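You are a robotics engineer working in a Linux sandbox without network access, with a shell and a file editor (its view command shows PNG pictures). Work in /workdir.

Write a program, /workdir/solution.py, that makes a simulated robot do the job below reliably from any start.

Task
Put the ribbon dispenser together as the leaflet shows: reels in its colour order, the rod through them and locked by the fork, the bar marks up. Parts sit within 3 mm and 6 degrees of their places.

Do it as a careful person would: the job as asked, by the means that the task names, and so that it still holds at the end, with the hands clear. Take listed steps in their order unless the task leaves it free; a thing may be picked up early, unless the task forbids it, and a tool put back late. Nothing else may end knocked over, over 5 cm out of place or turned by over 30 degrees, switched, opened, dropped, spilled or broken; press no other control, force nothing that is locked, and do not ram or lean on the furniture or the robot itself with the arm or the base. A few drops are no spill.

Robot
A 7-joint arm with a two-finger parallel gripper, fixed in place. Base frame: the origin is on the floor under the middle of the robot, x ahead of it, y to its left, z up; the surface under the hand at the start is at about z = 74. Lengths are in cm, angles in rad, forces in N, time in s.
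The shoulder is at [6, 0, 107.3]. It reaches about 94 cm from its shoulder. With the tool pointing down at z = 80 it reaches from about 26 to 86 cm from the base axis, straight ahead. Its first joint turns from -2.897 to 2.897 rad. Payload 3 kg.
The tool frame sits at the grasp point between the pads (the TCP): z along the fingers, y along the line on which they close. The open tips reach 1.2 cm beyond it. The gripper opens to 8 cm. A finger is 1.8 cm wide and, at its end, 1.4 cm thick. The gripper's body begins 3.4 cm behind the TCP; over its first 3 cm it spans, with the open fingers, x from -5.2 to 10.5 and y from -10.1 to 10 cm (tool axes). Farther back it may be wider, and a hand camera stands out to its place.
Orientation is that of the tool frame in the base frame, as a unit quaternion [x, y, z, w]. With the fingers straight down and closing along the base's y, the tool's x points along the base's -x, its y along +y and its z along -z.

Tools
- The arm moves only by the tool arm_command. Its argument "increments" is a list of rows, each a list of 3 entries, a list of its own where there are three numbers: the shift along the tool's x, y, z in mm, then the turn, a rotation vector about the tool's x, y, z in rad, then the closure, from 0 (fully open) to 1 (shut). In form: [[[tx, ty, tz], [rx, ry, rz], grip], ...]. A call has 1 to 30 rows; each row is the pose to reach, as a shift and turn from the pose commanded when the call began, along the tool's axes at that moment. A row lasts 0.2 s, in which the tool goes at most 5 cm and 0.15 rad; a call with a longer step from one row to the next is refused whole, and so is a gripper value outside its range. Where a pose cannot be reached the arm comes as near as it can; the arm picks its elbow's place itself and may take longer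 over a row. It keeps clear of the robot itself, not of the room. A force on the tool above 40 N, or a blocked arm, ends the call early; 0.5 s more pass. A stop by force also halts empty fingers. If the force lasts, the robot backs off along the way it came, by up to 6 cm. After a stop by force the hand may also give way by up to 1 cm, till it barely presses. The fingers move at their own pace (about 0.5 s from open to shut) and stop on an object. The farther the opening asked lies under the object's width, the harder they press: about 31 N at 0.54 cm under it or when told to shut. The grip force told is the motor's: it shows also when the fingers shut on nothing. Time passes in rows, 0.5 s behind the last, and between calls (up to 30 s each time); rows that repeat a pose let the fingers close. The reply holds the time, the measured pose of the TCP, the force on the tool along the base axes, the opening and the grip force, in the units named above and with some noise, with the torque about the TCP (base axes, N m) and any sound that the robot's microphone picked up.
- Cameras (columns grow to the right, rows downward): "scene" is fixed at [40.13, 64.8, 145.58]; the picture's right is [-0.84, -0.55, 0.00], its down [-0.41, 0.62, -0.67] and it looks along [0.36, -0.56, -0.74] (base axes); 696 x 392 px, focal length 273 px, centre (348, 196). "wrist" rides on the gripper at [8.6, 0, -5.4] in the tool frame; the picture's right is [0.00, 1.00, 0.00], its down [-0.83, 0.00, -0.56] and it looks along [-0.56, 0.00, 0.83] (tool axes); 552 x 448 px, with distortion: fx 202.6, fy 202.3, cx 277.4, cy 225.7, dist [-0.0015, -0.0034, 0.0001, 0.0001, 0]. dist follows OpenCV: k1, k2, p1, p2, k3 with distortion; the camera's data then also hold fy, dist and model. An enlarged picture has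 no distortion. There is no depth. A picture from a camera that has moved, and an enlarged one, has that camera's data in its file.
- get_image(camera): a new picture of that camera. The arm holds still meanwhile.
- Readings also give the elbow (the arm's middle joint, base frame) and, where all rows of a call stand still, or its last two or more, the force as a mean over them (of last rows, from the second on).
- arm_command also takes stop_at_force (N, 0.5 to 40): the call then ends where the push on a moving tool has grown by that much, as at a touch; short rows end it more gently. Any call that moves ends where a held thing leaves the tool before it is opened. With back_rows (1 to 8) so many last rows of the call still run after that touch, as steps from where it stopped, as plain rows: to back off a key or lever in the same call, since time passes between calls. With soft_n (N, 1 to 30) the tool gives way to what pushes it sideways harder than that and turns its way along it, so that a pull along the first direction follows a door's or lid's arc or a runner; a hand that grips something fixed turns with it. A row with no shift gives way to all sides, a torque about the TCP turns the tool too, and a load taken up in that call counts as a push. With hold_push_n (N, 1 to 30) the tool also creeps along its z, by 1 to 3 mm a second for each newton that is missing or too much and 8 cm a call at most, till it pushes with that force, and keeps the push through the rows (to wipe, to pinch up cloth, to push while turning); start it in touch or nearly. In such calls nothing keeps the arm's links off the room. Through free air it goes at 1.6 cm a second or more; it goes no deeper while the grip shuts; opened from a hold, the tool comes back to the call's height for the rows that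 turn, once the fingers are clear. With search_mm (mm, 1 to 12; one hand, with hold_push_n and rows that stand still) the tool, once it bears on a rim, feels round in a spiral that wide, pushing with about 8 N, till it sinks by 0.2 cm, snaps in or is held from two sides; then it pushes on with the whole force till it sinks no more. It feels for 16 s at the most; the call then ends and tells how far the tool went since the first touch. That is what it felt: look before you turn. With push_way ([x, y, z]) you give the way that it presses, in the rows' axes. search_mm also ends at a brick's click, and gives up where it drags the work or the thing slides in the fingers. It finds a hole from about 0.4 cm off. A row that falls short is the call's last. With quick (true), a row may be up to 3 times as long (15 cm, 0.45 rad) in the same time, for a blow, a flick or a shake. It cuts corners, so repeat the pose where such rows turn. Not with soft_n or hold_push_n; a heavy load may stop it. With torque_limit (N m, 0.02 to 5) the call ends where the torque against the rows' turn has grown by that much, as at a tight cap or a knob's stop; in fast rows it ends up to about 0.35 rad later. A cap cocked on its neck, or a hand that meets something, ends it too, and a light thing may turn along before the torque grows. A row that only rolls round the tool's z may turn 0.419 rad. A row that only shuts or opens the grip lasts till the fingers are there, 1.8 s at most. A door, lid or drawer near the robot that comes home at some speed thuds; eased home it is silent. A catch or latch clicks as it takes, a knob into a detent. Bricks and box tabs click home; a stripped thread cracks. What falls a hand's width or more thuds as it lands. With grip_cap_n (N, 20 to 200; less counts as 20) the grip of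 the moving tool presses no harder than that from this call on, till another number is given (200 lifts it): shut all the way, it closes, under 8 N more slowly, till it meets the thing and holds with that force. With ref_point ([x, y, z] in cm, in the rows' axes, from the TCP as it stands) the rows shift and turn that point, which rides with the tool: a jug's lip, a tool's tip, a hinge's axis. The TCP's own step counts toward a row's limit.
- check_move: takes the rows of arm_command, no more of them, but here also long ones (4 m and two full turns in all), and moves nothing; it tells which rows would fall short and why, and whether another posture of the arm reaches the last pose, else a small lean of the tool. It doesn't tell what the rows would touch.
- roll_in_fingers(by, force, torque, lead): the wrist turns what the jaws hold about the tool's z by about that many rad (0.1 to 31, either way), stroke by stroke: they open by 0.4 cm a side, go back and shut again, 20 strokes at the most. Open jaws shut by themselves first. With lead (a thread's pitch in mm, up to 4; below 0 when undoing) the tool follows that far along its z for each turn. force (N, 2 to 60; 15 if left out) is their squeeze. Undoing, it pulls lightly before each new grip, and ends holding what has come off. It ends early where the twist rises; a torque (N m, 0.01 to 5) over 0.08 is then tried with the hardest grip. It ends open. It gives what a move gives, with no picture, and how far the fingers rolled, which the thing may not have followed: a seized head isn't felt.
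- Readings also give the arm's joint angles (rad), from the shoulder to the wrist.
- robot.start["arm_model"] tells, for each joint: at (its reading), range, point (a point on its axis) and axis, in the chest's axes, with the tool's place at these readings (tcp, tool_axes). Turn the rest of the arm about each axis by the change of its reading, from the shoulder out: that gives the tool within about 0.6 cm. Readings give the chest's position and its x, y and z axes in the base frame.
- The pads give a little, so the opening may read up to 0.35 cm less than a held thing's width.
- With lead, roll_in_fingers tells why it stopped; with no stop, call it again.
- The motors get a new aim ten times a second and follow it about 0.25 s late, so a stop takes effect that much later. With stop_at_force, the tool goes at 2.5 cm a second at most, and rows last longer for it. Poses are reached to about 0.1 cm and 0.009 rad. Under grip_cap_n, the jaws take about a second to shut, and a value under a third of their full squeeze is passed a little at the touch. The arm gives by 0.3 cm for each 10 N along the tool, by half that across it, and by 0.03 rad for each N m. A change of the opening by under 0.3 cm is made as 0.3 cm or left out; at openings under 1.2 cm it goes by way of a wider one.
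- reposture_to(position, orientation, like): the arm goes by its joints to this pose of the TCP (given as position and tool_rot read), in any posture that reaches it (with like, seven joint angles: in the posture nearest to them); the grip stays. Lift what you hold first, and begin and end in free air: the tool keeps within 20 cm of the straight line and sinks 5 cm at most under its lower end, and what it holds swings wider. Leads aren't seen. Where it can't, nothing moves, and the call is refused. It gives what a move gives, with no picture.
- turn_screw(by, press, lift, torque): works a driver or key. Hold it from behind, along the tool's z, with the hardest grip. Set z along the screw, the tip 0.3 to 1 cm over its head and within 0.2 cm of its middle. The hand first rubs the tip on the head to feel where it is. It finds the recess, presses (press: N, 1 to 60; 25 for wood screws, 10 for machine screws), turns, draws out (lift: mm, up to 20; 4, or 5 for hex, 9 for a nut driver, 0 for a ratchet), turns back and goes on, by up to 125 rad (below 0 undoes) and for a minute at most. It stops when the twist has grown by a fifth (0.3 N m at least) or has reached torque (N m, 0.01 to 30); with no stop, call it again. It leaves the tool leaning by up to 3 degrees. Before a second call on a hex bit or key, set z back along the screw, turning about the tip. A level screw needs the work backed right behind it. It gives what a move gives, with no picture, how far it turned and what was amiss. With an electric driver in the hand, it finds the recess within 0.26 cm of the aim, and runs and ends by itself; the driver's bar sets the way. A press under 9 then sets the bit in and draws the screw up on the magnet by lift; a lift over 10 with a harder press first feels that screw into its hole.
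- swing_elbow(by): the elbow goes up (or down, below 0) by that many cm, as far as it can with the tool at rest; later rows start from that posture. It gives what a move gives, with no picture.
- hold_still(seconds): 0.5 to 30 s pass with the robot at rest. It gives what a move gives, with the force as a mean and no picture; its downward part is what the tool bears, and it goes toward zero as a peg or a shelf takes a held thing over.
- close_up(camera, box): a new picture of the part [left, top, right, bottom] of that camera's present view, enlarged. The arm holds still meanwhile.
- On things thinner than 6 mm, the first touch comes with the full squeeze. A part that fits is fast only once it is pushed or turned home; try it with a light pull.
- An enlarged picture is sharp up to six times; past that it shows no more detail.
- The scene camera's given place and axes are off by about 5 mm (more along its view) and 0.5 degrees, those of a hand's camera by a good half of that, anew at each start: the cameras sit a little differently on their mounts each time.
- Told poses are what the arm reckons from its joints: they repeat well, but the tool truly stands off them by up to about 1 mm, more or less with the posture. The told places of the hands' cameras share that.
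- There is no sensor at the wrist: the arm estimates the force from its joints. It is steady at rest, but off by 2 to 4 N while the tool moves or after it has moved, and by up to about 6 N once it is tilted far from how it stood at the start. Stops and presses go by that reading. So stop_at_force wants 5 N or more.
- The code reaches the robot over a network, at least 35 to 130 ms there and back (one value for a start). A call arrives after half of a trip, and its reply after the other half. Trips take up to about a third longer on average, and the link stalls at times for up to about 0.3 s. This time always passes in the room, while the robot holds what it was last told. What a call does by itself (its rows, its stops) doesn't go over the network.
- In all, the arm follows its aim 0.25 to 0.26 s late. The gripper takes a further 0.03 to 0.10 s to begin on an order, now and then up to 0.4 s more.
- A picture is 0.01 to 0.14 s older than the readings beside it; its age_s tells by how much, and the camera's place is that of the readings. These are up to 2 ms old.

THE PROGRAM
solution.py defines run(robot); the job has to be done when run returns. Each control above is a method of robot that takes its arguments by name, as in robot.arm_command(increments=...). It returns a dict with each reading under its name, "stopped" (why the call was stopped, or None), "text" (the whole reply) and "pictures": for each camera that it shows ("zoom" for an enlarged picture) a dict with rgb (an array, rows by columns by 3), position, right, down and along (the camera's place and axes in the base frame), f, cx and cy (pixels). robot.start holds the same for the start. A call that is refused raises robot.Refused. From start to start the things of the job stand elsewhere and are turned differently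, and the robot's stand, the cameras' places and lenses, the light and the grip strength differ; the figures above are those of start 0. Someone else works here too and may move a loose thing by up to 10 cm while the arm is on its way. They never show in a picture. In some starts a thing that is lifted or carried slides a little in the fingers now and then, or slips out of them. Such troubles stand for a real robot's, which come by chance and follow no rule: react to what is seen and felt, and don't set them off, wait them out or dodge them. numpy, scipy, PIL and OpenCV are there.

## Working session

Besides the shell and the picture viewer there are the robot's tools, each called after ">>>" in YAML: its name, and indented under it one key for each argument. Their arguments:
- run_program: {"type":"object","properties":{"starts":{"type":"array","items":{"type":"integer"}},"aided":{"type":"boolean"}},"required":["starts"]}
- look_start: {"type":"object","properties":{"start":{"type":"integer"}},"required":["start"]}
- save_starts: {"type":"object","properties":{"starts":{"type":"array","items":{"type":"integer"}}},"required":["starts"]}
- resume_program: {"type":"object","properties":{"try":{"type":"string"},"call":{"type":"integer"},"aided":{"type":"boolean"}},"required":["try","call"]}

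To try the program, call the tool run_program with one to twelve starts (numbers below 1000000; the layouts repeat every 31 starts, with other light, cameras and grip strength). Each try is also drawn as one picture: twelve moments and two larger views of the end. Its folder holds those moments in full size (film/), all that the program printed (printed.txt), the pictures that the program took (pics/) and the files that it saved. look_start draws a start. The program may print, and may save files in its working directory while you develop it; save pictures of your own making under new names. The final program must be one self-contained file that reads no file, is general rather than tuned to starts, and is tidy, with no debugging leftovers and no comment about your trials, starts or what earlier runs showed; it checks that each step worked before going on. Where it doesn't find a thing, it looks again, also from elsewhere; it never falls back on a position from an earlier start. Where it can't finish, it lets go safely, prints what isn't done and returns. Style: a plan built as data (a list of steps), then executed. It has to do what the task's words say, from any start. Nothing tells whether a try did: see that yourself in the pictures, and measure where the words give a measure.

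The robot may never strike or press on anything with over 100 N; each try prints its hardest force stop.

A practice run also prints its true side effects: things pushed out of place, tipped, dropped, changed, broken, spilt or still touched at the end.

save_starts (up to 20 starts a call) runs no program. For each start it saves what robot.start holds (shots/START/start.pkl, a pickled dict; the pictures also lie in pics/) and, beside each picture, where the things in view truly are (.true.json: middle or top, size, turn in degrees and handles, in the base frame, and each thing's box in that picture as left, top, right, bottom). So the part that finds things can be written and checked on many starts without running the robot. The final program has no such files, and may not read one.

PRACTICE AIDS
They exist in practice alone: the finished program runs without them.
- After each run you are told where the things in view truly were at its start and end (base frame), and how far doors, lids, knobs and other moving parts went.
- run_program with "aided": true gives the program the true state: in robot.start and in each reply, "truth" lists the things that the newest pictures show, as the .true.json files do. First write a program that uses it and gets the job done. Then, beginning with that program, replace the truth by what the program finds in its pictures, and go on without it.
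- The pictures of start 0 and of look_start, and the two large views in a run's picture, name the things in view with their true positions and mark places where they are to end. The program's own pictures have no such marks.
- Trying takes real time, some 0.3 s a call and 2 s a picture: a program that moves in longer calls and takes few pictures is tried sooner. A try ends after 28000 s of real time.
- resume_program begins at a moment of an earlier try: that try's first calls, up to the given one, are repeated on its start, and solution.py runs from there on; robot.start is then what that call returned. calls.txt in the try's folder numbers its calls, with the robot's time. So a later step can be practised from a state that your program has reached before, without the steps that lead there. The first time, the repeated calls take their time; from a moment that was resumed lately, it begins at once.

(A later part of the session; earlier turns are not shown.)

```bash
cd /workdir && ls && wc -l src/*.py && cat lg.sh && cat dv.py
```

```text
build.py
cal.pkl
cal0.py
collect.py
dev.py
drop.py
dv.py
ed.py
hook.py
late.py
lg.sh
lib0.py
m1.py
m2.py
m3.py
m4.py
m5.py
mont.py
pics
prog.py
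runs
shots
solution.py
src
start0
summ.py
t1.py
t2.py
t3.py
t4.py
t5.py
t6.py
t7.py
worlds.pkl
   100 src/10_geom.py
   294 src/20_shapes.py
   130 src/25_kinds.py
   178 src/30_world.py
   258 src/40_arm.py
   235 src/50_view.py
   312 src/60_fit.py
   302 src/70_look.py
   329 src/80_plan.py
   310 src/90_work.py
  2448 total
#!/bin/bash
# lg.sh run from to : log lines between two call numbers
sed 's/the force on the tool changed by as much as was asked; the commanded po/force/; s/stopped: stopped in/stop/' runs/$1/log.txt | awk -v a=$2 -v b=${3:-99999} '$1>=a && $1<=b' | cut -c1-140 | tr -s ' '
"""offline helpers on collected data"""
import sys,pickle,glob,time,cv2,numpy as np
sys.path.insert(0,'/workdir')
import prog as P
from prog import *
from dev import show
np.set_printoptions(precision=3,suppress=True,linewidth=200)
STARTS=[0,1,3,4,6,7,10,11,12,13,14,19]
PAL=np.array([(200,158,102),(90,40,20),(90,120,140),(255,255,255),(100,100,100),(0,0,0),(0,0,0),(255,0,0),(255,130,190),(255,255,0),(0,200,0),(0,60,255),(150,0,220),(128,128,128),(0,90,90)],np.uint8)
class Data:
    def __init__(s,n):
        d=pickle.load(open(glob.glob(f'/workdir/runs/01[01]_start{n}/data.pkl')[0],'rb')); s.start=d['start']; s.truth=d['truth']; s.log=d['log']
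        s.world=World(); s.arm=Arm(s,s.world); s.cam=Camera(s,s.arm); s.views=[]
        for tag,pic,op,pose,meas,q in s.log:
            v=View(pic,s.cam,op); v.tag=tag; v.cmd=pose; v.meas=meas; s.views.append(v)
    def tagged(s,*t): return [v for v in s.views if any(v.tag==x or (x.endswith('*') and v.tag.startswith(x[:-1])) for x in t)]
    def true(s,n): return [t for t in s.truth if n in t['name']]
def overlay(view,things,scale=1,crop=None,others=()):
    im=cv2.resize(view.rgb,None,fx=scale,fy=scale,interpolation=cv2.INTER_CUBIC); pts=[]
    for t in things:
        e=Edges.seen(t,view,[o for o in list(things)+list(others) if o is not t],.1); uv=(view.project(e.points)[0]+.5)*scale-.5; pts.append(uv)
        for u in uv: cv2.circle(im,(int(round(u[0]*16)),int(round(u[1]*16))),12,(0,255,255),-1,cv2.LINE_AA,4)
    if crop:
        c=(view.project(things[0].centre)[0]*scale).astype(int); x=int(np.clip(c[0]-crop//2,0,max(0,im.shape[1]-crop))); y=int(np.clip(c[1]-crop//2,0,max(0,im.shape[0]-crop))); im=im[y:y+crop,x:x+crop]
    return im
def grid(z):
    a=np.arange(-110,130,1.); return np.dstack([*np.meshgrid(a,a),np.full((len(a),)*2,z)])
def calibrated(n):
    d=Data(n); d.cam.offset,d.cam.error,d.D=pickle.load(open('/workdir/cal.pkl','rb'))[n]; d.cam.doubt=0.15; return d
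def true_pose(t,shape):
    p=shift(*t['centre'])@turn('z',t['yaw'])
    if t['tilt']==90: p=p@turn('y',90)
    return p@shift(*-shape.centre)
def balanced(v):
    wood=table_colour(v.rgb); cast=v.camera.wood; b=1.0 if wood is None else wood[:2].sum()/cast[:2].sum()
    return cv2.GaussianBlur(np.float32(v.rgb),(0,0),0.6)*WOOD_RGB/cast/b
def tune(factory,p,cases,steps=(.2,.1,.05),spread=LEVEL):
    """cases: list of [pose, views, others]; coordinate ascent on edges met"""
    def score(p,realign=False):
        sh=factory(**p); tot=0
        for c in cases:
            T=Thing('',sh,c[0])
            if realign: align(T,c[1],c[2],spread,.3); c[0]=T.pose
            e=Edges.joined([Edges.seen(T,v,c[2],.2) for v in c[1]])
            tot+=((e.strengths*np.exp(-.5*(e.offsets/np.hypot(e.blur,w)[:,None])**2)).max(1)-.1)@e.weights
        return tot
    for st in steps:
        w=st/3; best=score(p,True)
        for k in p:
            for sg in(1,-1):
                while True:
                    q=dict(p); q[k]=round(q[k]+sg*st,3); s=score(q)
                    if s<=best: break
                    best,p=s,q
        print(round(best),p)
    return p
def terr(T,truth):
    name={'divi':'divider','disp':'n disp'}.get(T.name[:4],'n reel' if 'reel' in T.name else T.name)
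    c=[t for t in truth if name in t['name']]
    if T.pose is None: return 99.
    if not c: return -1.
    return min(np.linalg.norm(T.centre-t['centre']) for t in c)
def stocked(n):
    d=calibrated(n); W=d.world; d.look=L=Lookout(W,d.arm,d.cam); L.overviews=[d.cam.first]+d.tagged('over'); L.map_table(); L.take_stock([t for t in W.things.values() if t.kind]); return d
def topmap(W,s=5):
    im=np.full((170*s,130*s,3),60,np.uint8)
    for t in sorted(W.placed(),key=lambda t:t.name!='table'):
        for so in t.shape.solids:
            p=moved(t.pose,so.corners); fill_hull(im,np.c_[p[:,0]+10,110-p[:,1]]*s,(PAL[COLOURS.index(so.colour)].tolist() if so.colour else (170,140,100) if t.name=='table' else (90,90,90)))
    cv2.circle(im,(10*s,110*s),85*s,(0,255,255),1); return im
_WORLDS=None
class FakeRobot:
    def __init__(s,start): s.start=start
def offline(n):
    """world + arm from worlds.pkl (no pictures)"""
    global _WORLDS
    _WORLDS=_WORLDS or pickle.load(open('/workdir/worlds.pkl','rb'))
    st=pickle.load(open(f'/workdir/shots/{n}/start.pkl','rb')); W=World()
    for name,(pose,solids) in _WORLDS[n].items():
        if name in W.things: W[name].pose=pose
        else: W.add(Thing(name,Shape([Solid(c,'ink' if name=='clutter' else None) for c in solids]),pose,berth=.3 if name=='walls' else 0))
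    t=W['table']; W.hub=moved(t.pose,(45,max(0,t.shape.low[1]+45),0)); W.table_top=t.pose[2,3]
    return W,Arm(FakeRobot(st),W)
class Run:
    """a logged try: R=Run('012_start10'); R.at(n) -> view, with R.world set as it was then"""
    def __init__(s,name):
        s.dir=f'/workdir/runs/{name}'; d=pickle.load(open(s.dir+'/snaps.pkl','rb')); s.snaps={x['n']:x for x in d['snaps']}
        s.start=pickle.load(open('/workdir/shots/0/start.pkl','rb')); s.world=W=World()
        for name,(pose,solids) in d['world'].items():
            if name not in W.things: W.add(Thing(name,Shape([Solid(c,'ink' if name=='clutter' else None) for c in solids]),pose,berth=.3 if name=='walls' else 0))
        t=W['table']; W.hub=moved(t.pose,(45,max(0,t.shape.low[1]+45),0)); W.table_top=t.pose[2,3]
        s.arm=Arm(s,W); s.cam=Camera(s,s.arm); s.look=Lookout(W,s.arm,s.cam); s.cam.doubt=.12; s.planner=Planner(W,s.arm)
        last=d['snaps'][-1]; s.cam.error,s.cam.offset,s.cam.wood=last['error'],last['offset'],last['wood']
    def view(s,n):
        x=s.snaps[n]; f=sorted(glob.glob(f'{s.dir}/pics/*.png'),key=lambda f:int(f.split('/')[-1].split('_')[0]))[2+list(s.snaps).index(n)]; pic=dict(x['pic'],rgb=cv2.imread(f)[...,::-1].copy())
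        return View(pic,s.cam,x['opening'],[moved(x['grip'],so.corners) for so in s.world[x['held']].shape.solids] if x['held'] else [])
    def at(s,n):
        x=s.snaps[n]; W=s.world
        for k,p in x['poses'].items(): W[k].host=None; W[k].pose=p
        for k in x['hosts']: W[k].ride_on(W['dispenser'])
        W.held=x['held'] and W[x['held']]; W.grip=x['grip']; s.arm.pose=x['pose']; s.arm.opening=x['opening']; s.truth=x['truth']; s.arm.joints=x.get('joints',s.arm.joints)
        return s.view(n)
def tile(ims,cols=2,path='/tmp/a.png'):
    h=max(i.shape[0] for i in ims); w=max(i.shape[1] for i in ims); ims=[np.pad(i,((0,h-i.shape[0]),(0,w-i.shape[1]),(0,0))) for i in ims]
    ims+=[ims[0]*0]*(-len(ims)%cols); cv2.imwrite(path,np.vstack([np.hstack(ims[k:k+cols]) for k in range(0,len(ims),cols)])[...,::-1])
def seated(W):
    for k,s in build_seats(RIBBONS[:5]).items(): W[k].seat=s
```

```bash
cd /workdir && cat src/50_view.py
```

```text
# --------------------------------------------------------------------------------- pictures

MOUNT = shift(8.6, 0, -5.4) @ turn("y", -34.22) @ turn("z", 90)   # the camera in the tool frame
WOOD_RGB = np.array([197.0, 158.0, 110.0])   # pictures are balanced so that the table looks so
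UNKNOWN, UNSEEN = len(COLOURS), len(COLOURS) + 1

# colour: ranges of hue, saturation and value in a balanced picture
COLOUR_RULES = (
    ("pale", (0, 360), (0, 0.21), (95, 999)),
    ("black", (0, 360), (0, 0.36), (0, 62)),
    ("grey", (0, 360), (0, 0.25), (56, 95)),
    ("slate", (192, 228), (0.085, 0.27), (48, 200)),
    ("wood", (27, 38), (0.28, 0.6), (115, 999)),
    ("walnut", (12, 29), (0.26, 0.9), (15, 135)),
    ("yellow", (38, 58), (0.5, 1), (55, 999)),
    ("yellow", (41, 60), (0.25, 1), (55, 999)),
    ("green", (72, 140), (0.22, 1), (35, 999)),
    ("blue", (210, 242), (0.28, 1), (35, 999)),
    ("purple", (255, 312), (0.24, 1), (35, 999)),
    ("red", (350, 371), (0.42, 1), (40, 999)),
    ("pink", (322, 358), (0.22, 0.57), (60, 999)),
)


def hue_saturation_value(rgb):
    return np.moveaxis(cv2.cvtColor(np.float32(rgb), cv2.COLOR_RGB2HSV), -1, 0)


def name_colours(rgb):
    """The index in COLOURS of each pixel of a balanced picture."""
    hue, saturation, value = hue_saturation_value(rgb)
    labels = np.full(hue.shape, UNKNOWN, np.uint8)
    for name, (first, last), (dull, vivid), (dark, bright) in COLOUR_RULES:
        labels[((hue - first) % 360 <= last - first) & (saturation >= dull) & (saturation <= vivid)
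               & (value >= dark) & (value <= bright)] = COLOURS.index(name)
    return labels


def table_colour(rgb):
    """The colour of the wooden table top in a picture, or None if too little of it shows."""
    pixels = cv2.blur(rgb, (3, 3))[::3, ::3]
    hue, saturation, value = hue_saturation_value(pixels)
    wood = (hue > 21) & (hue < 48) & (saturation > 0.38) & (saturation < 0.7) & (value > 70)
    if wood.mean() < 0.03:
        return None
    return np.median(pixels[wood & (value > 0.75 * np.percentile(value[wood], 85))], axis=0)


def fill_hull(image, pixels, value):
    return cv2.fillConvexPoly(image, cv2.convexHull(np.int32(np.round(pixels))), value)


class View:
    """A picture from the wrist camera, free of distortion, and where it was taken from."""

    def __init__(self, picture, camera, opening, load=()):
        self.picture, self.camera, self.opening = picture, camera, opening
        self.load = load    # the corners of what the hand holds, solid by solid, in the tool frame
        self.f, self.middle = picture["f"], np.array([picture["cx"], picture["cy"]]) - 0.5
        axes = np.c_[picture["right"], picture["down"], picture["along"]]
        self.told = make_pose(picture["position"], Rotation.from_matrix(axes).as_matrix())
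        self.rgb = np.ascontiguousarray(picture["rgb"])
        if "dist" in picture:
            lens, ideal = (np.c_[np.diag([self.f, fy, 1])[:, :2], np.r_[self.middle, 1]]
                           for fy in (picture["fy"], self.f))
            maps = cv2.initUndistortRectifyMap(lens, np.array(picture["dist"], float), None, ideal,
                                               self.rgb.shape[1::-1], cv2.CV_32F)
            self.rgb = cv2.remap(self.rgb, *maps, cv2.INTER_CUBIC, borderMode=cv2.BORDER_REPLICATE)
        self.size = np.array(self.rgb.shape[1::-1])

    @property
    def eye(self):
        return shift(*-self.camera.offset) @ self.told @ self.camera.error

    @property
    def tool(self):
        return shift(*-self.camera.offset) @ self.told @ inverse(MOUNT)

    def project(self, points):
        """The pixels of some points, and their depths."""
        local = moved(inverse(self.eye), points)
        depth = np.maximum(local[..., 2], 0.5)
        return self.middle + self.f * local[..., :2] / depth[..., None], depth

    def cover(self, mask, corners, value):
        """Paints what a convex solid covers of the picture, as far as it lies ahead."""
        depths = moved(inverse(self.eye), corners)[:, 2] - 1
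        ahead, behind = corners[depths > 0, None], corners[depths <= 0]
        parts = depths[depths > 0, None] / (depths[depths > 0, None] - depths[depths <= 0])
        cut = (ahead + parts[..., None] * (behind - ahead)).reshape(-1, 3)
        if len(ahead):
            fill_hull(mask, self.project(np.vstack([ahead[:, 0], cut]))[0], value)

    @cached_property
    def rays(self):
        """Each pixel's ray in the camera's frame, of unit depth."""
        pixels = np.dstack(np.meshgrid(*map(np.arange, self.size)))
        return np.insert((pixels - self.middle) / self.f, 2, 1, axis=2)

    def ground(self, height):
        """Where each pixel's ray meets a level plane."""
        rays = self.rays @ self.eye[:3, :3].T
        return self.eye[:3, 3] + rays * (height - self.eye[2, 3]) / rays[..., 2:].clip(None, -0.01)

    def depths(self, thing):
        """The depth at which each pixel's ray meets a thing."""
        depths, eye = np.full(self.rgb.shape[:2], np.inf), inverse(thing.pose) @ self.eye
        for solid in thing.shape.solids:
            mask = np.zeros(depths.shape, np.uint8)
            self.cover(mask, moved(thing.pose, solid.corners), 1)
            pixels, heights = np.nonzero(mask), solid.planes @ eye[:, 3]
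            slopes = self.rays[pixels] @ (solid.planes[heights > 0, :3] @ eye[:3, :3]).T
            entries = (heights[heights > 0] / -slopes.clip(None, -1e-6)).max(1, initial=0)
            depths[pixels] = np.minimum(depths[pixels], entries)
        return depths

    def at(self, image, pixels, outside):
        column, row = np.moveaxis(np.round(pixels).astype(int), -1, 0)
        inside = (column >= 0) & (row >= 0) & (column < self.size[0]) & (row < self.size[1])
        return np.where(inside, image[row * inside, column * inside], outside)

    @cached_property
    def open_pixels(self):
        """Where neither the hand nor its load is in the picture."""
        mask = np.ones(self.rgb.shape[:2], np.uint8)
        hand = [solid.corners for solid in (*finger_solids(self.opening), BODY)]
        for corners in (*hand, *self.load):
            self.cover(mask, moved(self.tool, corners), 0)
        reach = 2 * int(self.f * self.camera.doubt / 9) + 1
        return cv2.erode(mask, np.ones((reach, reach), np.uint8)) > 0

    @cached_property
    def labels(self):
        wood, cast = table_colour(self.rgb), self.camera.wood
        brightness = 1.0 if wood is None else wood[:2].sum() / cast[:2].sum()
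        balanced = cv2.GaussianBlur(np.float32(self.rgb), (0, 0), 0.6) * WOOD_RGB / cast / brightness
        return np.where(self.open_pixels, name_colours(balanced), UNSEEN).astype(np.uint8)

    @cached_property
    def tones(self):
        return cv2.GaussianBlur(np.sqrt(np.float32(self.rgb) / 255), (0, 0), 0.7)

    def with_load(self):
        """The same picture, with what the hand holds left in it."""
        return View(self.picture, self.camera, self.opening)

    def colours_at(self, points):
        return self.at(self.labels, self.project(points)[0], UNSEEN)


class Camera:
    """The wrist camera, and what has been learnt of its mount and its colours."""

    def __init__(self, robot, arm):
        self.robot, self.arm = robot, arm
        self.error = np.eye(4)       # its true pose in its told one
        self.offset = np.zeros(3)    # how far its told place is from the one the tool's gives
        self.doubt = 0.5
        picture = robot.start["pictures"]["wrist"]
        wood = table_colour(picture["rgb"])
        self.wood = WOOD_RGB if wood is None else wood
        self.offsets = []
        self.first = self._view(picture)

    def _view(self, picture):
        world = self.arm.world
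        solids = world.held.shape.solids if world.held else ()
        view = View(picture, self, self.arm.opening,
                    [moved(world.grip, solid.corners) for solid in solids])
        self.offsets.append(view.told[:3, 3] - (self.arm.pose @ MOUNT)[:3, 3])
        return view

    def take(self):
        return self._view(self.robot.get_image(camera="wrist")["pictures"]["wrist"])

    def enlarge(self, points):
        """An enlarged picture of the part of the view that holds these points."""
        lens, eye = self.first, self.arm.pose @ MOUNT @ self.error
        local = moved(inverse(eye), points)
        pixels = lens.middle + lens.f * local[:, :2] / np.maximum(local[:, 2:], 0.5)
        low, high = (corner.clip(0, lens.size) for corner in (pixels.min(0), pixels.max(0)))
        size = lens.size * np.clip(np.max((high - low + 14) / lens.size), 1 / 6, 0.9)
        corner = ((low + high - size) / 2).clip(0, lens.size - size)
        frame = [int(value) for value in (*corner, *(corner + size))]
        return self._view(self.robot.close_up(camera="wrist", box=frame)["pictures"]["zoom"])


class TableMap:
    """The table's plane seen from above: where wood shows in some picture, and where not."""
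    CELL = 0.5

    def __init__(self, views, height):
        axis = np.arange(-110, 130, self.CELL)
        self.points = np.dstack([*np.meshgrid(axis, axis), np.full((len(axis),) * 2, height)])
        self.colours = np.array([view.colours_at(self.points) for view in views])
        self.seen = (self.colours != UNSEEN).any(0)
        wood = ndimage.binary_opening(self.shows("wood"), iterations=2)
        patches, count = ndimage.label(wood)
        if count == 0:
            raise Trouble("the table is not to be seen")
        self.wood = patches == 1 + np.argmax(np.bincount(patches.ravel())[1:])
        self.top = fill_hull(np.zeros(wood.shape, np.uint8), np.argwhere(self.wood)[:, ::-1], 1) > 0

    def shows(self, colour):
        return (self.colours == COLOURS.index(colour)).any(0)

    def patches(self, points):
        """The outlines of the broad patches that some of the map's points form."""
        cells = np.round((points[:, :2] - self.points[0, 0, :2]) / self.CELL).astype(int)
        mask = np.zeros(self.seen.shape, np.uint8)
        mask[cells[:, 1], cells[:, 0]] = 1
        mask = cv2.morphologyEx(mask, cv2.MORPH_CLOSE, np.ones((3, 3), np.uint8))
        mask = cv2.morphologyEx(mask, cv2.MORPH_OPEN,
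                                cv2.getStructuringElement(cv2.MORPH_ELLIPSE, (17, 17)))
        contours = cv2.findContours(mask, cv2.RETR_EXTERNAL, cv2.CHAIN_APPROX_SIMPLE)[0]
        return [self.points[0, 0, :2] + self.CELL * cv2.boxPoints(cv2.minAreaRect(contour))
                for contour in contours]

    def rectangle(self):
        """The table's frame (x away from the robot) and the top's two corners in it."""
        beyond = ndimage.binary_dilation(self.seen & ~self.top, iterations=2)
        rim = self.points[self.wood & beyond & ndimage.binary_dilation(self.seen & ~self.wood)]

        def straightness(yaw):
            along = moved(turn("z", -yaw), rim)[:, :2].T
            counts = [np.histogram(side, np.arange(-200, 200, 0.25))[0] for side in along]
            return sum(ndimage.gaussian_filter1d(1.0 * count, 1.5).max() for count in counts)

        yaw = max(np.arange(0, 90, 0.2), key=straightness)
        frames = [turn("z", yaw + quarter) for quarter in (0, 90, 180, 270)]
        cells = self.points[self.wood]
        frame = max(frames, key=lambda each: moved(inverse(each), cells)[:, 0].min())
        return (frame, *np.percentile(moved(inverse(frame), cells)[:, :2], (0.1, 99.9), axis=0))
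```

View /workdir/runs/021_start39/pics/000_wrist.png

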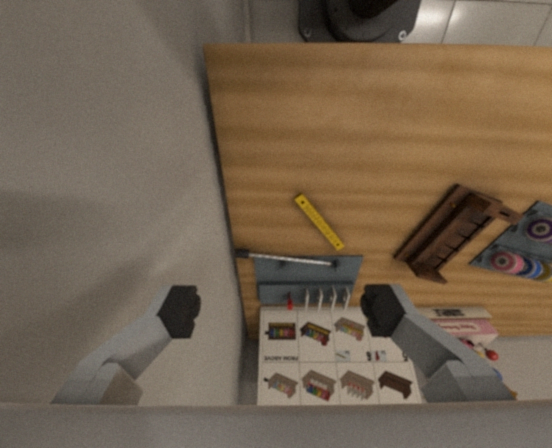

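```bash
cd /workdir && cat src/70_look.py; head -20 runs/021_start39/log.txt | cut -c1-200; cat runs/021_start39/printed.txt | head -20
```

```text
# ---------------------------------------------------------------------------------- looking

GLIMPSED, SEEN, PLAIN = 0.015, 0.11, 0.33  # how well a thing fits: from afar, near by, past doubt


class Lookout:
    """Takes the camera where it is needed, and keeps the world up to date with what it sees."""

    def __init__(self, world, arm, camera):
        self.world, self.arm, self.camera = world, arm, camera
        self.overviews = [camera.first]
        self.rounds = 0

    def stand_off(self, target, distance, yaw, aim=20.0, tilt=0.0, unlike=()):
        """Puts the camera at a distance from a point, looking along about this yaw.

        The point then lies aim degrees from the tool's axis, and is seen from another side
        than in the views that it is to be unlike."""
        def stray(choice):
            return abs(choice[0]) + 1.5 * choice[1] + 2 * choice[2] + 6 * choice[3]

        choices = itertools.product(range(-160, 181, 20), (0, 15), (0, 15, 30), (0, 6, 12))
        for veer, slant, lean, back in sorted(choices, key=stray):
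            sight = turn("y", -min(aim + slant, 45))[:3, 2] * (distance + back)
            tool = tool_down(target, yaw + veer, tilt + lean) @ shift(*(-sight - MOUNT[:3, 3]))
            ray = unit(target - (tool @ MOUNT)[:3, 3])
            if all(ray @ unit(target - view.eye[:3, 3]) < 0.9 for view in unlike) \
                    and self.arm.hand_room(tool) > 1.5:
                joints = self.arm.posture(tool)
                if joints is not None:
                    self.arm.travel(tool, joints)
                    if self.arm.opening < 7 and not self.world.held:
                        self.arm.open(8)
                    return
        raise Trouble("there is no place to look from")

    # The table as a whole

    def overview(self):
        """Looks over as much of the table as the arm can reach, each time from other places."""
        world = self.world
        distance, reach, turned = [(38, 62, 0), (32, 66, 12), (34, 50, 6)][self.rounds % 3]
        targets = [moved(turn("z", bearing), (reach, 0, world.table_top))
                   for bearing in np.arange(-180, 180, 24) + turned]
        views = [] if self.rounds else self.overviews
        while True:
            if not self.rounds:
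                self.map_table()
            targets.sort(key=lambda point: (not world.on_table(point, 8),
                                            np.linalg.norm(point - self.arm.pose[:3, 3])))
            if not world.on_table(targets[0], 8):
                break
            target = targets.pop(0)
            with suppress(Trouble):
                self.stand_off(target, distance, heading(target), aim=25)
                views.append(self.camera.take())
        self.overviews, self.rounds = views, self.rounds + 1

    def map_table(self):
        """Sets the table, and the walls at its right end and its back."""
        world = self.world
        frame, (front, right), (back, left) = TableMap(self.overviews, world.table_top).rectangle()
        frame = raised(frame, world.table_top)
        world.add(Thing("table", Shape([box((front, back), (right, left), (-4, 0))]), frame))
        walls = [box((-60, back), (right - 30, right - 0.7), (-74, 150)),
                 box((back, back + 30), (right, left + 60), (-74, 150))]
        world.add(Thing("walls", Shape(walls), frame, berth=0.3))
        world.hub = moved(frame, (45, max(0, right + 45), 0))

    def map_clutter(self):
        """Takes whatever else stands on the table for a tall block."""
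        world = self.world
        world.things.pop("clutter", None)
        table = TableMap(self.overviews, world.table_top)
        points = table.points[table.seen & ~table.shows("wood") & world.on_table(table.points, 1)]
        strange = np.any([view.at(view.open_pixels & ~account_for(view, world)[0],
                                  view.project(points)[0], False) for view in self.overviews], axis=0)
        for thing in world.known():
            strange &= thing.gap(points + 0.3 * Z) > 1
        blocks = [prism(2, (0, 23), outline, "ink") for outline in table.patches(points[strange])]
        if blocks:
            world.add(Thing("clutter", Shape(blocks), shift(z=world.table_top)))

    def take_stock(self, things):
        """Finds these things in the overviews, the large ones first."""
        for thing in things:
            thing.pose = None
        large = [thing for thing in things if thing.kind.level]
        for thing in large:
            self.locate(thing, self.overviews, GLIMPSED)
        if large:
            self.map_clutter()
        for thing in things:
            if thing not in large:
                self.locate(thing, self.overviews, GLIMPSED)

    def calibrate(self):
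        """Learns how the camera sits, from slanted pictures of the dispenser."""
        dispenser, views = self.world["dispenser"], []
        self.find(dispenser)
        for yaw, tilt, aim in [(-90, 25, 15), (0, -20, 42), (90, 25, 15), (180, -20, 42)]:
            self.stand_off(dispenser.centre, 21, heading(dispenser.centre) + yaw, aim, tilt)
            views.append(self.camera.enlarge(moved(dispenser.pose, dispenser.shape.corners)))
        self.camera.offset = np.mean(self.camera.offsets, axis=0)
        if calibrate(self.camera, dispenser, views) < 0.45:
            self.camera.error = SAME
            raise Trouble("the pictures of the dispenser don't agree")
        self.camera.doubt = 0.12
        self.world.table_top = dispenser.pose[2, 3]
        self.map_table()

    def read_order(self):
        """The colours of the reels in the leaflet's view from above, from the fork's end on."""
        leaflet = self.world["leaflet"]
        for yaw in (0, -25, 25):
            while leaflet.pose is None:
                self.find(leaflet)
            drawing = moved(leaflet.pose @ PLAN_VIEW, rectangle(18, 14, 0))
            self.stand_off(drawing.mean(0), 34, heading(leaflet.pose[:3, 1]) + yaw, aim=35, tilt=15)
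            views = [self.camera.take(), self.camera.enlarge(drawing)]
            if self.fit(leaflet, views, 1.0) > SEEN:
                bands = [stations(np.array([x, -1.5, 0]), np.array([x, 1.5, 0]), 0.2)
                         for x in REEL_PLACES]
                seen = [views[1].colours_at(moved(leaflet.pose @ PLAN_VIEW, band)) for band in bands]
                order = [colour for band in seen for colour in RIBBONS
                         if np.mean(band == COLOURS.index(colour)) > 0.6]
                if len(set(order)) == len(REEL_PLACES):
                    return order
        raise Trouble("the leaflet can't be read")

    # Single things

    def fit(self, thing, views, reach=0.6, looseness=1.0, shakes=0):
        """Aligns a thing with some pictures; tells how well it fits, from 0 to 1.

        Its twins are tried too, and so many poses near the best. It is rather taken to lie flat
        or in its seat than nearly so."""
        world, kind, seat, trials = self.world, thing.kind, thing.seat, []
        others, start = world.known(thing), world.laid_flat(thing)[0] if kind.level else thing.pose

        def attempt(pose, spread, favour=1.0, axes=np.eye(3)):
            thing.pose = pose
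            align(thing, views, others, spread, reach, axes)
            edges = align(thing, views, others, spread, 0.7 * reach, axes)
            merit = (edges.met - 0.3 * edges.due) * colour_match(thing, views, others).share ** 3
            if kind is BAR:
                unturned = thing.pose[:3, 2] @ start[:3, 2]
                merit *= 1 + 0.7 * marks_match(thing, views, others) + 0.03 * unturned
            trials.append((favour * merit * min(world.plausibility(thing), 1), edges, thing.pose))

        def best():
            return max(trials, key=lambda trial: trial[0])

        def starts():
            yield from (start @ twin for twin in kind.twins)
            for step in np.random.default_rng(0).normal(0, 0.6, (shakes, 6)):
                yield best()[2] @ nudged(SAME, step / np.repeat([1, thing.shape.radius], 3))

        for pose in starts():
            attempt(pose, LEVEL if kind.level else looseness * LOOSE)
            flat, distance = world.laid_flat(thing)
            if distance < 1 and not kind.level:
                attempt(flat, 0.2 * LEVEL, 1.3)
        for thing.pose in [trial[2] for trial in trials] + [start]:
            if world.is_guided(thing, 1.3, 10):
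                frame, favour = world["dispenser"].pose, 2.5 if kind is ROD else 1.4
                for out in (world.misses(thing)[0], 0):
                    attempt(frame @ seat.drawn_out(out), seat.spread, favour, frame[:3, :3])
                break
        _, edges, thing.pose = best()
        return self.quality(thing, views, edges)

    def adjust(self, thing, views):
        """Aligns a thing whose pose is nearly right; tells how its edges are met."""
        spread = LEVEL if thing.kind.level or self.world.laid_flat(thing)[1] < 0.04 else LOOSE
        return align(thing, views, self.world.known(thing), 0.15 * spread, 0.4)

    def quality(self, thing, views, edges):
        colours = colour_match(thing, views, self.world.known(thing))
        fit = (colours.due > 2) * edges.share ** 2 * colours.share ** 3
        return fit * self.world.plausibility(thing)

    def locate(self, thing, views, least=SEEN):
        """Searches some pictures for a thing; its pose is None if they don't show it."""
        best = 0.0, None
        for pose, looseness, likelihood in self._candidates(thing, views):
            if likelihood > best[0]:
                thing.pose = pose
                quality = self.fit(thing, views, 0.8, looseness)
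                if quality > (SEEN if likelihood > 1 else least) and likelihood * quality > best[0]:
                    best = likelihood * quality, thing.pose
            if best[0] > PLAIN:
                break
        thing.pose = best[1]
        return thing.pose is not None

    def _candidates(self, thing, views):
        """Poses that a thing may have, each with how loosely it is known and how likely it is."""
        world, board, last = self.world, self.world["board"], thing.pose
        if last is not None:
            yield last, 0.3, 1.0
        elif thing.kind is DIVIDER and board.pose is not None:
            for rank, slot in enumerate(board.pose @ slot for slot in BOARD_SLOTS):
                if all(other.gap(slot[None, :3, 3]) > 0.8 for other in world.known(thing, board)):
                    yield slot, 0.03, 100 * 0.4 ** rank
        search = Search(thing, views, world)
        if thing.kind is LEAFLET:
            table = world["table"]
            (front, right, _), (back, left, _) = table.shape.low, table.shape.high
            guesses = [[table.pose @ shift(x, y, 0) @ turn("z", -90)
                        for x in np.arange(front + 20, back - 10, 1.5)
                        for y in np.arange(right + 15, left - 15, 2.0)]]
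        else:
            rests = thing.kind.rests + ([] if thing.kind.level else [None])
            guesses = [search.guesses(spot, rest) for spot in search.spots() for rest in rests]
        found = sorted(map(search.best, guesses), key=lambda result: -result[0])
        found = [(score, pose) for score, pose in found if score > 0 and all(
            np.linalg.norm(moved(pose, thing.shape.centre) - place) > 2 for place in thing.not_at)]
        yield from ((pose, 0.3, 0.95 * (score / found[0][0]) ** 2) for score, pose in found)

    def close_views(self, thing):
        """Two pictures from near a thing, from two sides."""
        centre, views = thing.centre, []
        sides = [heading(centre) + side for side in (-45, 45)]
        facing = heading(-self.arm.pose[:3, 0])
        for yaw in sorted(sides, key=lambda side: abs((side - facing + 180) % 360 - 180)):
            self.stand_off(centre, min(14 + 0.8 * thing.shape.radius, 30), yaw, 25, unlike=views)
            views.append(self.camera.take())
        return views

    def review(self, views, near):
        """Checks the loose things near another one against new pictures, and corrects them."""
        for thing in self.world.known(near):
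            if thing.host is None and thing.gap(near.centre[None])[0] < 14:
                others = self.world.known(thing)
                colours = colour_match(thing, views, others)
                if colours.due > 0.15 * len(views) * thing.shape.radius ** 2 and colours.share < 0.5:
                    self.locate(thing, views)
                elif colours.share > 0.5:
                    self.adjust(thing, views)

    def find(self, thing):
        """Gets a thing's exact pose from close by; searches for it if it is not where it was."""
        world = self.world
        for _ in range(8):
            if thing.pose is None:
                self.overview()
                self.take_stock([each for each in world.things.values()
                                 if each.kind and each.host is None and each is not world.held
                                 and (each.kind.tell == thing.kind.tell or self._is_gone(each))])
                continue
            centre, views = thing.centre, self.close_views(thing)
            self.review(views, thing)
            if not self.locate(thing, views, SEEN if self.camera.doubt < 0.2 else GLIMPSED):
                thing.not_at.append(centre)
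            elif np.linalg.norm(thing.centre - centre) < 3:
                thing.not_at.clear()
                if not thing.kind.level:
                    self.fit(thing, views, 0.8, 0.5, shakes=12)
                return views
        thing.not_at.clear()
        raise Trouble(f"the {thing.name} is not to be found")

    def confirm(self, thing, views):
        """Looks closely from where the hand is, to see that a thing is still as views show it."""
        others, start = self.world.known(thing), thing.pose
        view = self.camera.enlarge(moved(thing.pose, 1.15 * thing.shape.corners))
        self.adjust(thing, [view, *views])
        if self.quality(thing, [view], support(thing, [view], others)) < 0.7 * SEEN:
            thing.pose = start
            raise Trouble(f"the {thing.name} is no longer where it was")

    def check_grip(self, view, looseness=1.0):
        """Corrects the held thing's pose in the hand by a picture."""
        thing, tool, views = self.world.held, view.tool, [view.with_load()]
        thing.pose = tool @ self.world.grip
        spread = IN_HAND.clip(0, np.repeat([1, 2 / thing.shape.radius ** 2], 3))
        edges = align(thing, views, [], looseness * spread, 0.8 * looseness, tool[:3, :3])
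        if self.quality(thing, views, edges) < SEEN:
            raise Trouble(f"the {thing.name} doesn't lie in the hand as it should")
        self.world.grip = inverse(tool) @ thing.pose

    def check_dispenser(self, view):
        """Corrects the dispenser's pose by a picture, and finds it anew if it has been moved."""
        dispenser = self.world["dispenser"]
        start = dispenser.pose
        if self.quality(dispenser, [view], self.adjust(dispenser, [view])) > PLAIN:
            return
        if not self.locate(dispenser, [view], SEEN / 2):
            dispenser.pose = start
        elif np.dot(apart(start, dispenser.pose), (1, 0.2)) < 1:
            return
        self.find(dispenser)
        raise Trouble("the dispenser is no longer where it was")

    def _is_gone(self, thing):
        if thing.pose is None:
            return True
        colours = colour_match(thing, self.overviews, self.world.known(thing))
        return colours.due > 2 and colours.share < (0.85 if thing.kind.level else 0.55)


   0     0   survey
   0     0   not located tray q0.00(e0.00)/0 in [None]
   0     0 stock, missing ['tray']
   4     7   find dispenser [55.51  6.01 77.21] err[-0.09  0.11  0.01] q0.00(e0.00)/0 [2, 4]
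  12    23 calibrated [-0.13  0.17  0.39  0.29  0.05  0.28] table 73.97
  12    23   not located leaflet q0.01(e0.19)/1 in [None]
  12    23   not located red reel q0.00(e0.00)/0 in [None]
  12    23   not located yellow reel q0.00(e0.00)/0 in [None]
  12    23   not located green reel q0.00(e0.00)/0 in [None]
  12    23   not located blue reel q0.00(e0.00)/0 in [None]
  12    23   not located fork q0.00(e0.00)/0 in [None]
  12    23 stock, missing ['leaflet', 'red reel', 'yellow reel', 'green reel', 'blue reel', 'fork']
  12    23 !!! CRASH Traceback (most recent call last):
  File "solution.py", line 2480, in w
    try: r=g(s,*a,**k)
           ~^^^^^^^^^^
  File "solution.py", line 1693, in locate
    for pose, looseness, likelihood in self._candidates(thing, views):
                                       ~~~~~~~~~~~~~~~~^^^^^^^^^^^^^^
  File "solution.py", line 1713, in _candidates
read the leaflet: not enough values to unpack (expected 2, got 0)
Not done: read the leaflet; put the dispenser together
Traceback (most recent call last):
  File "solution.py", line 2533, in run
    if fr[:3,0]@W['dispenser'].pose[:3,0]<0: fr=shift(*D['centre'])@turn('z',D['yaw']+180)@shift(*-DISPENSER.shape.centre)
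                ~~~~~~~~~~~~~~~~~~~^^^^^^
TypeError: 'NoneType' object is not subscriptable

calls 73 pictures 36 robot s 151 real s 397
```

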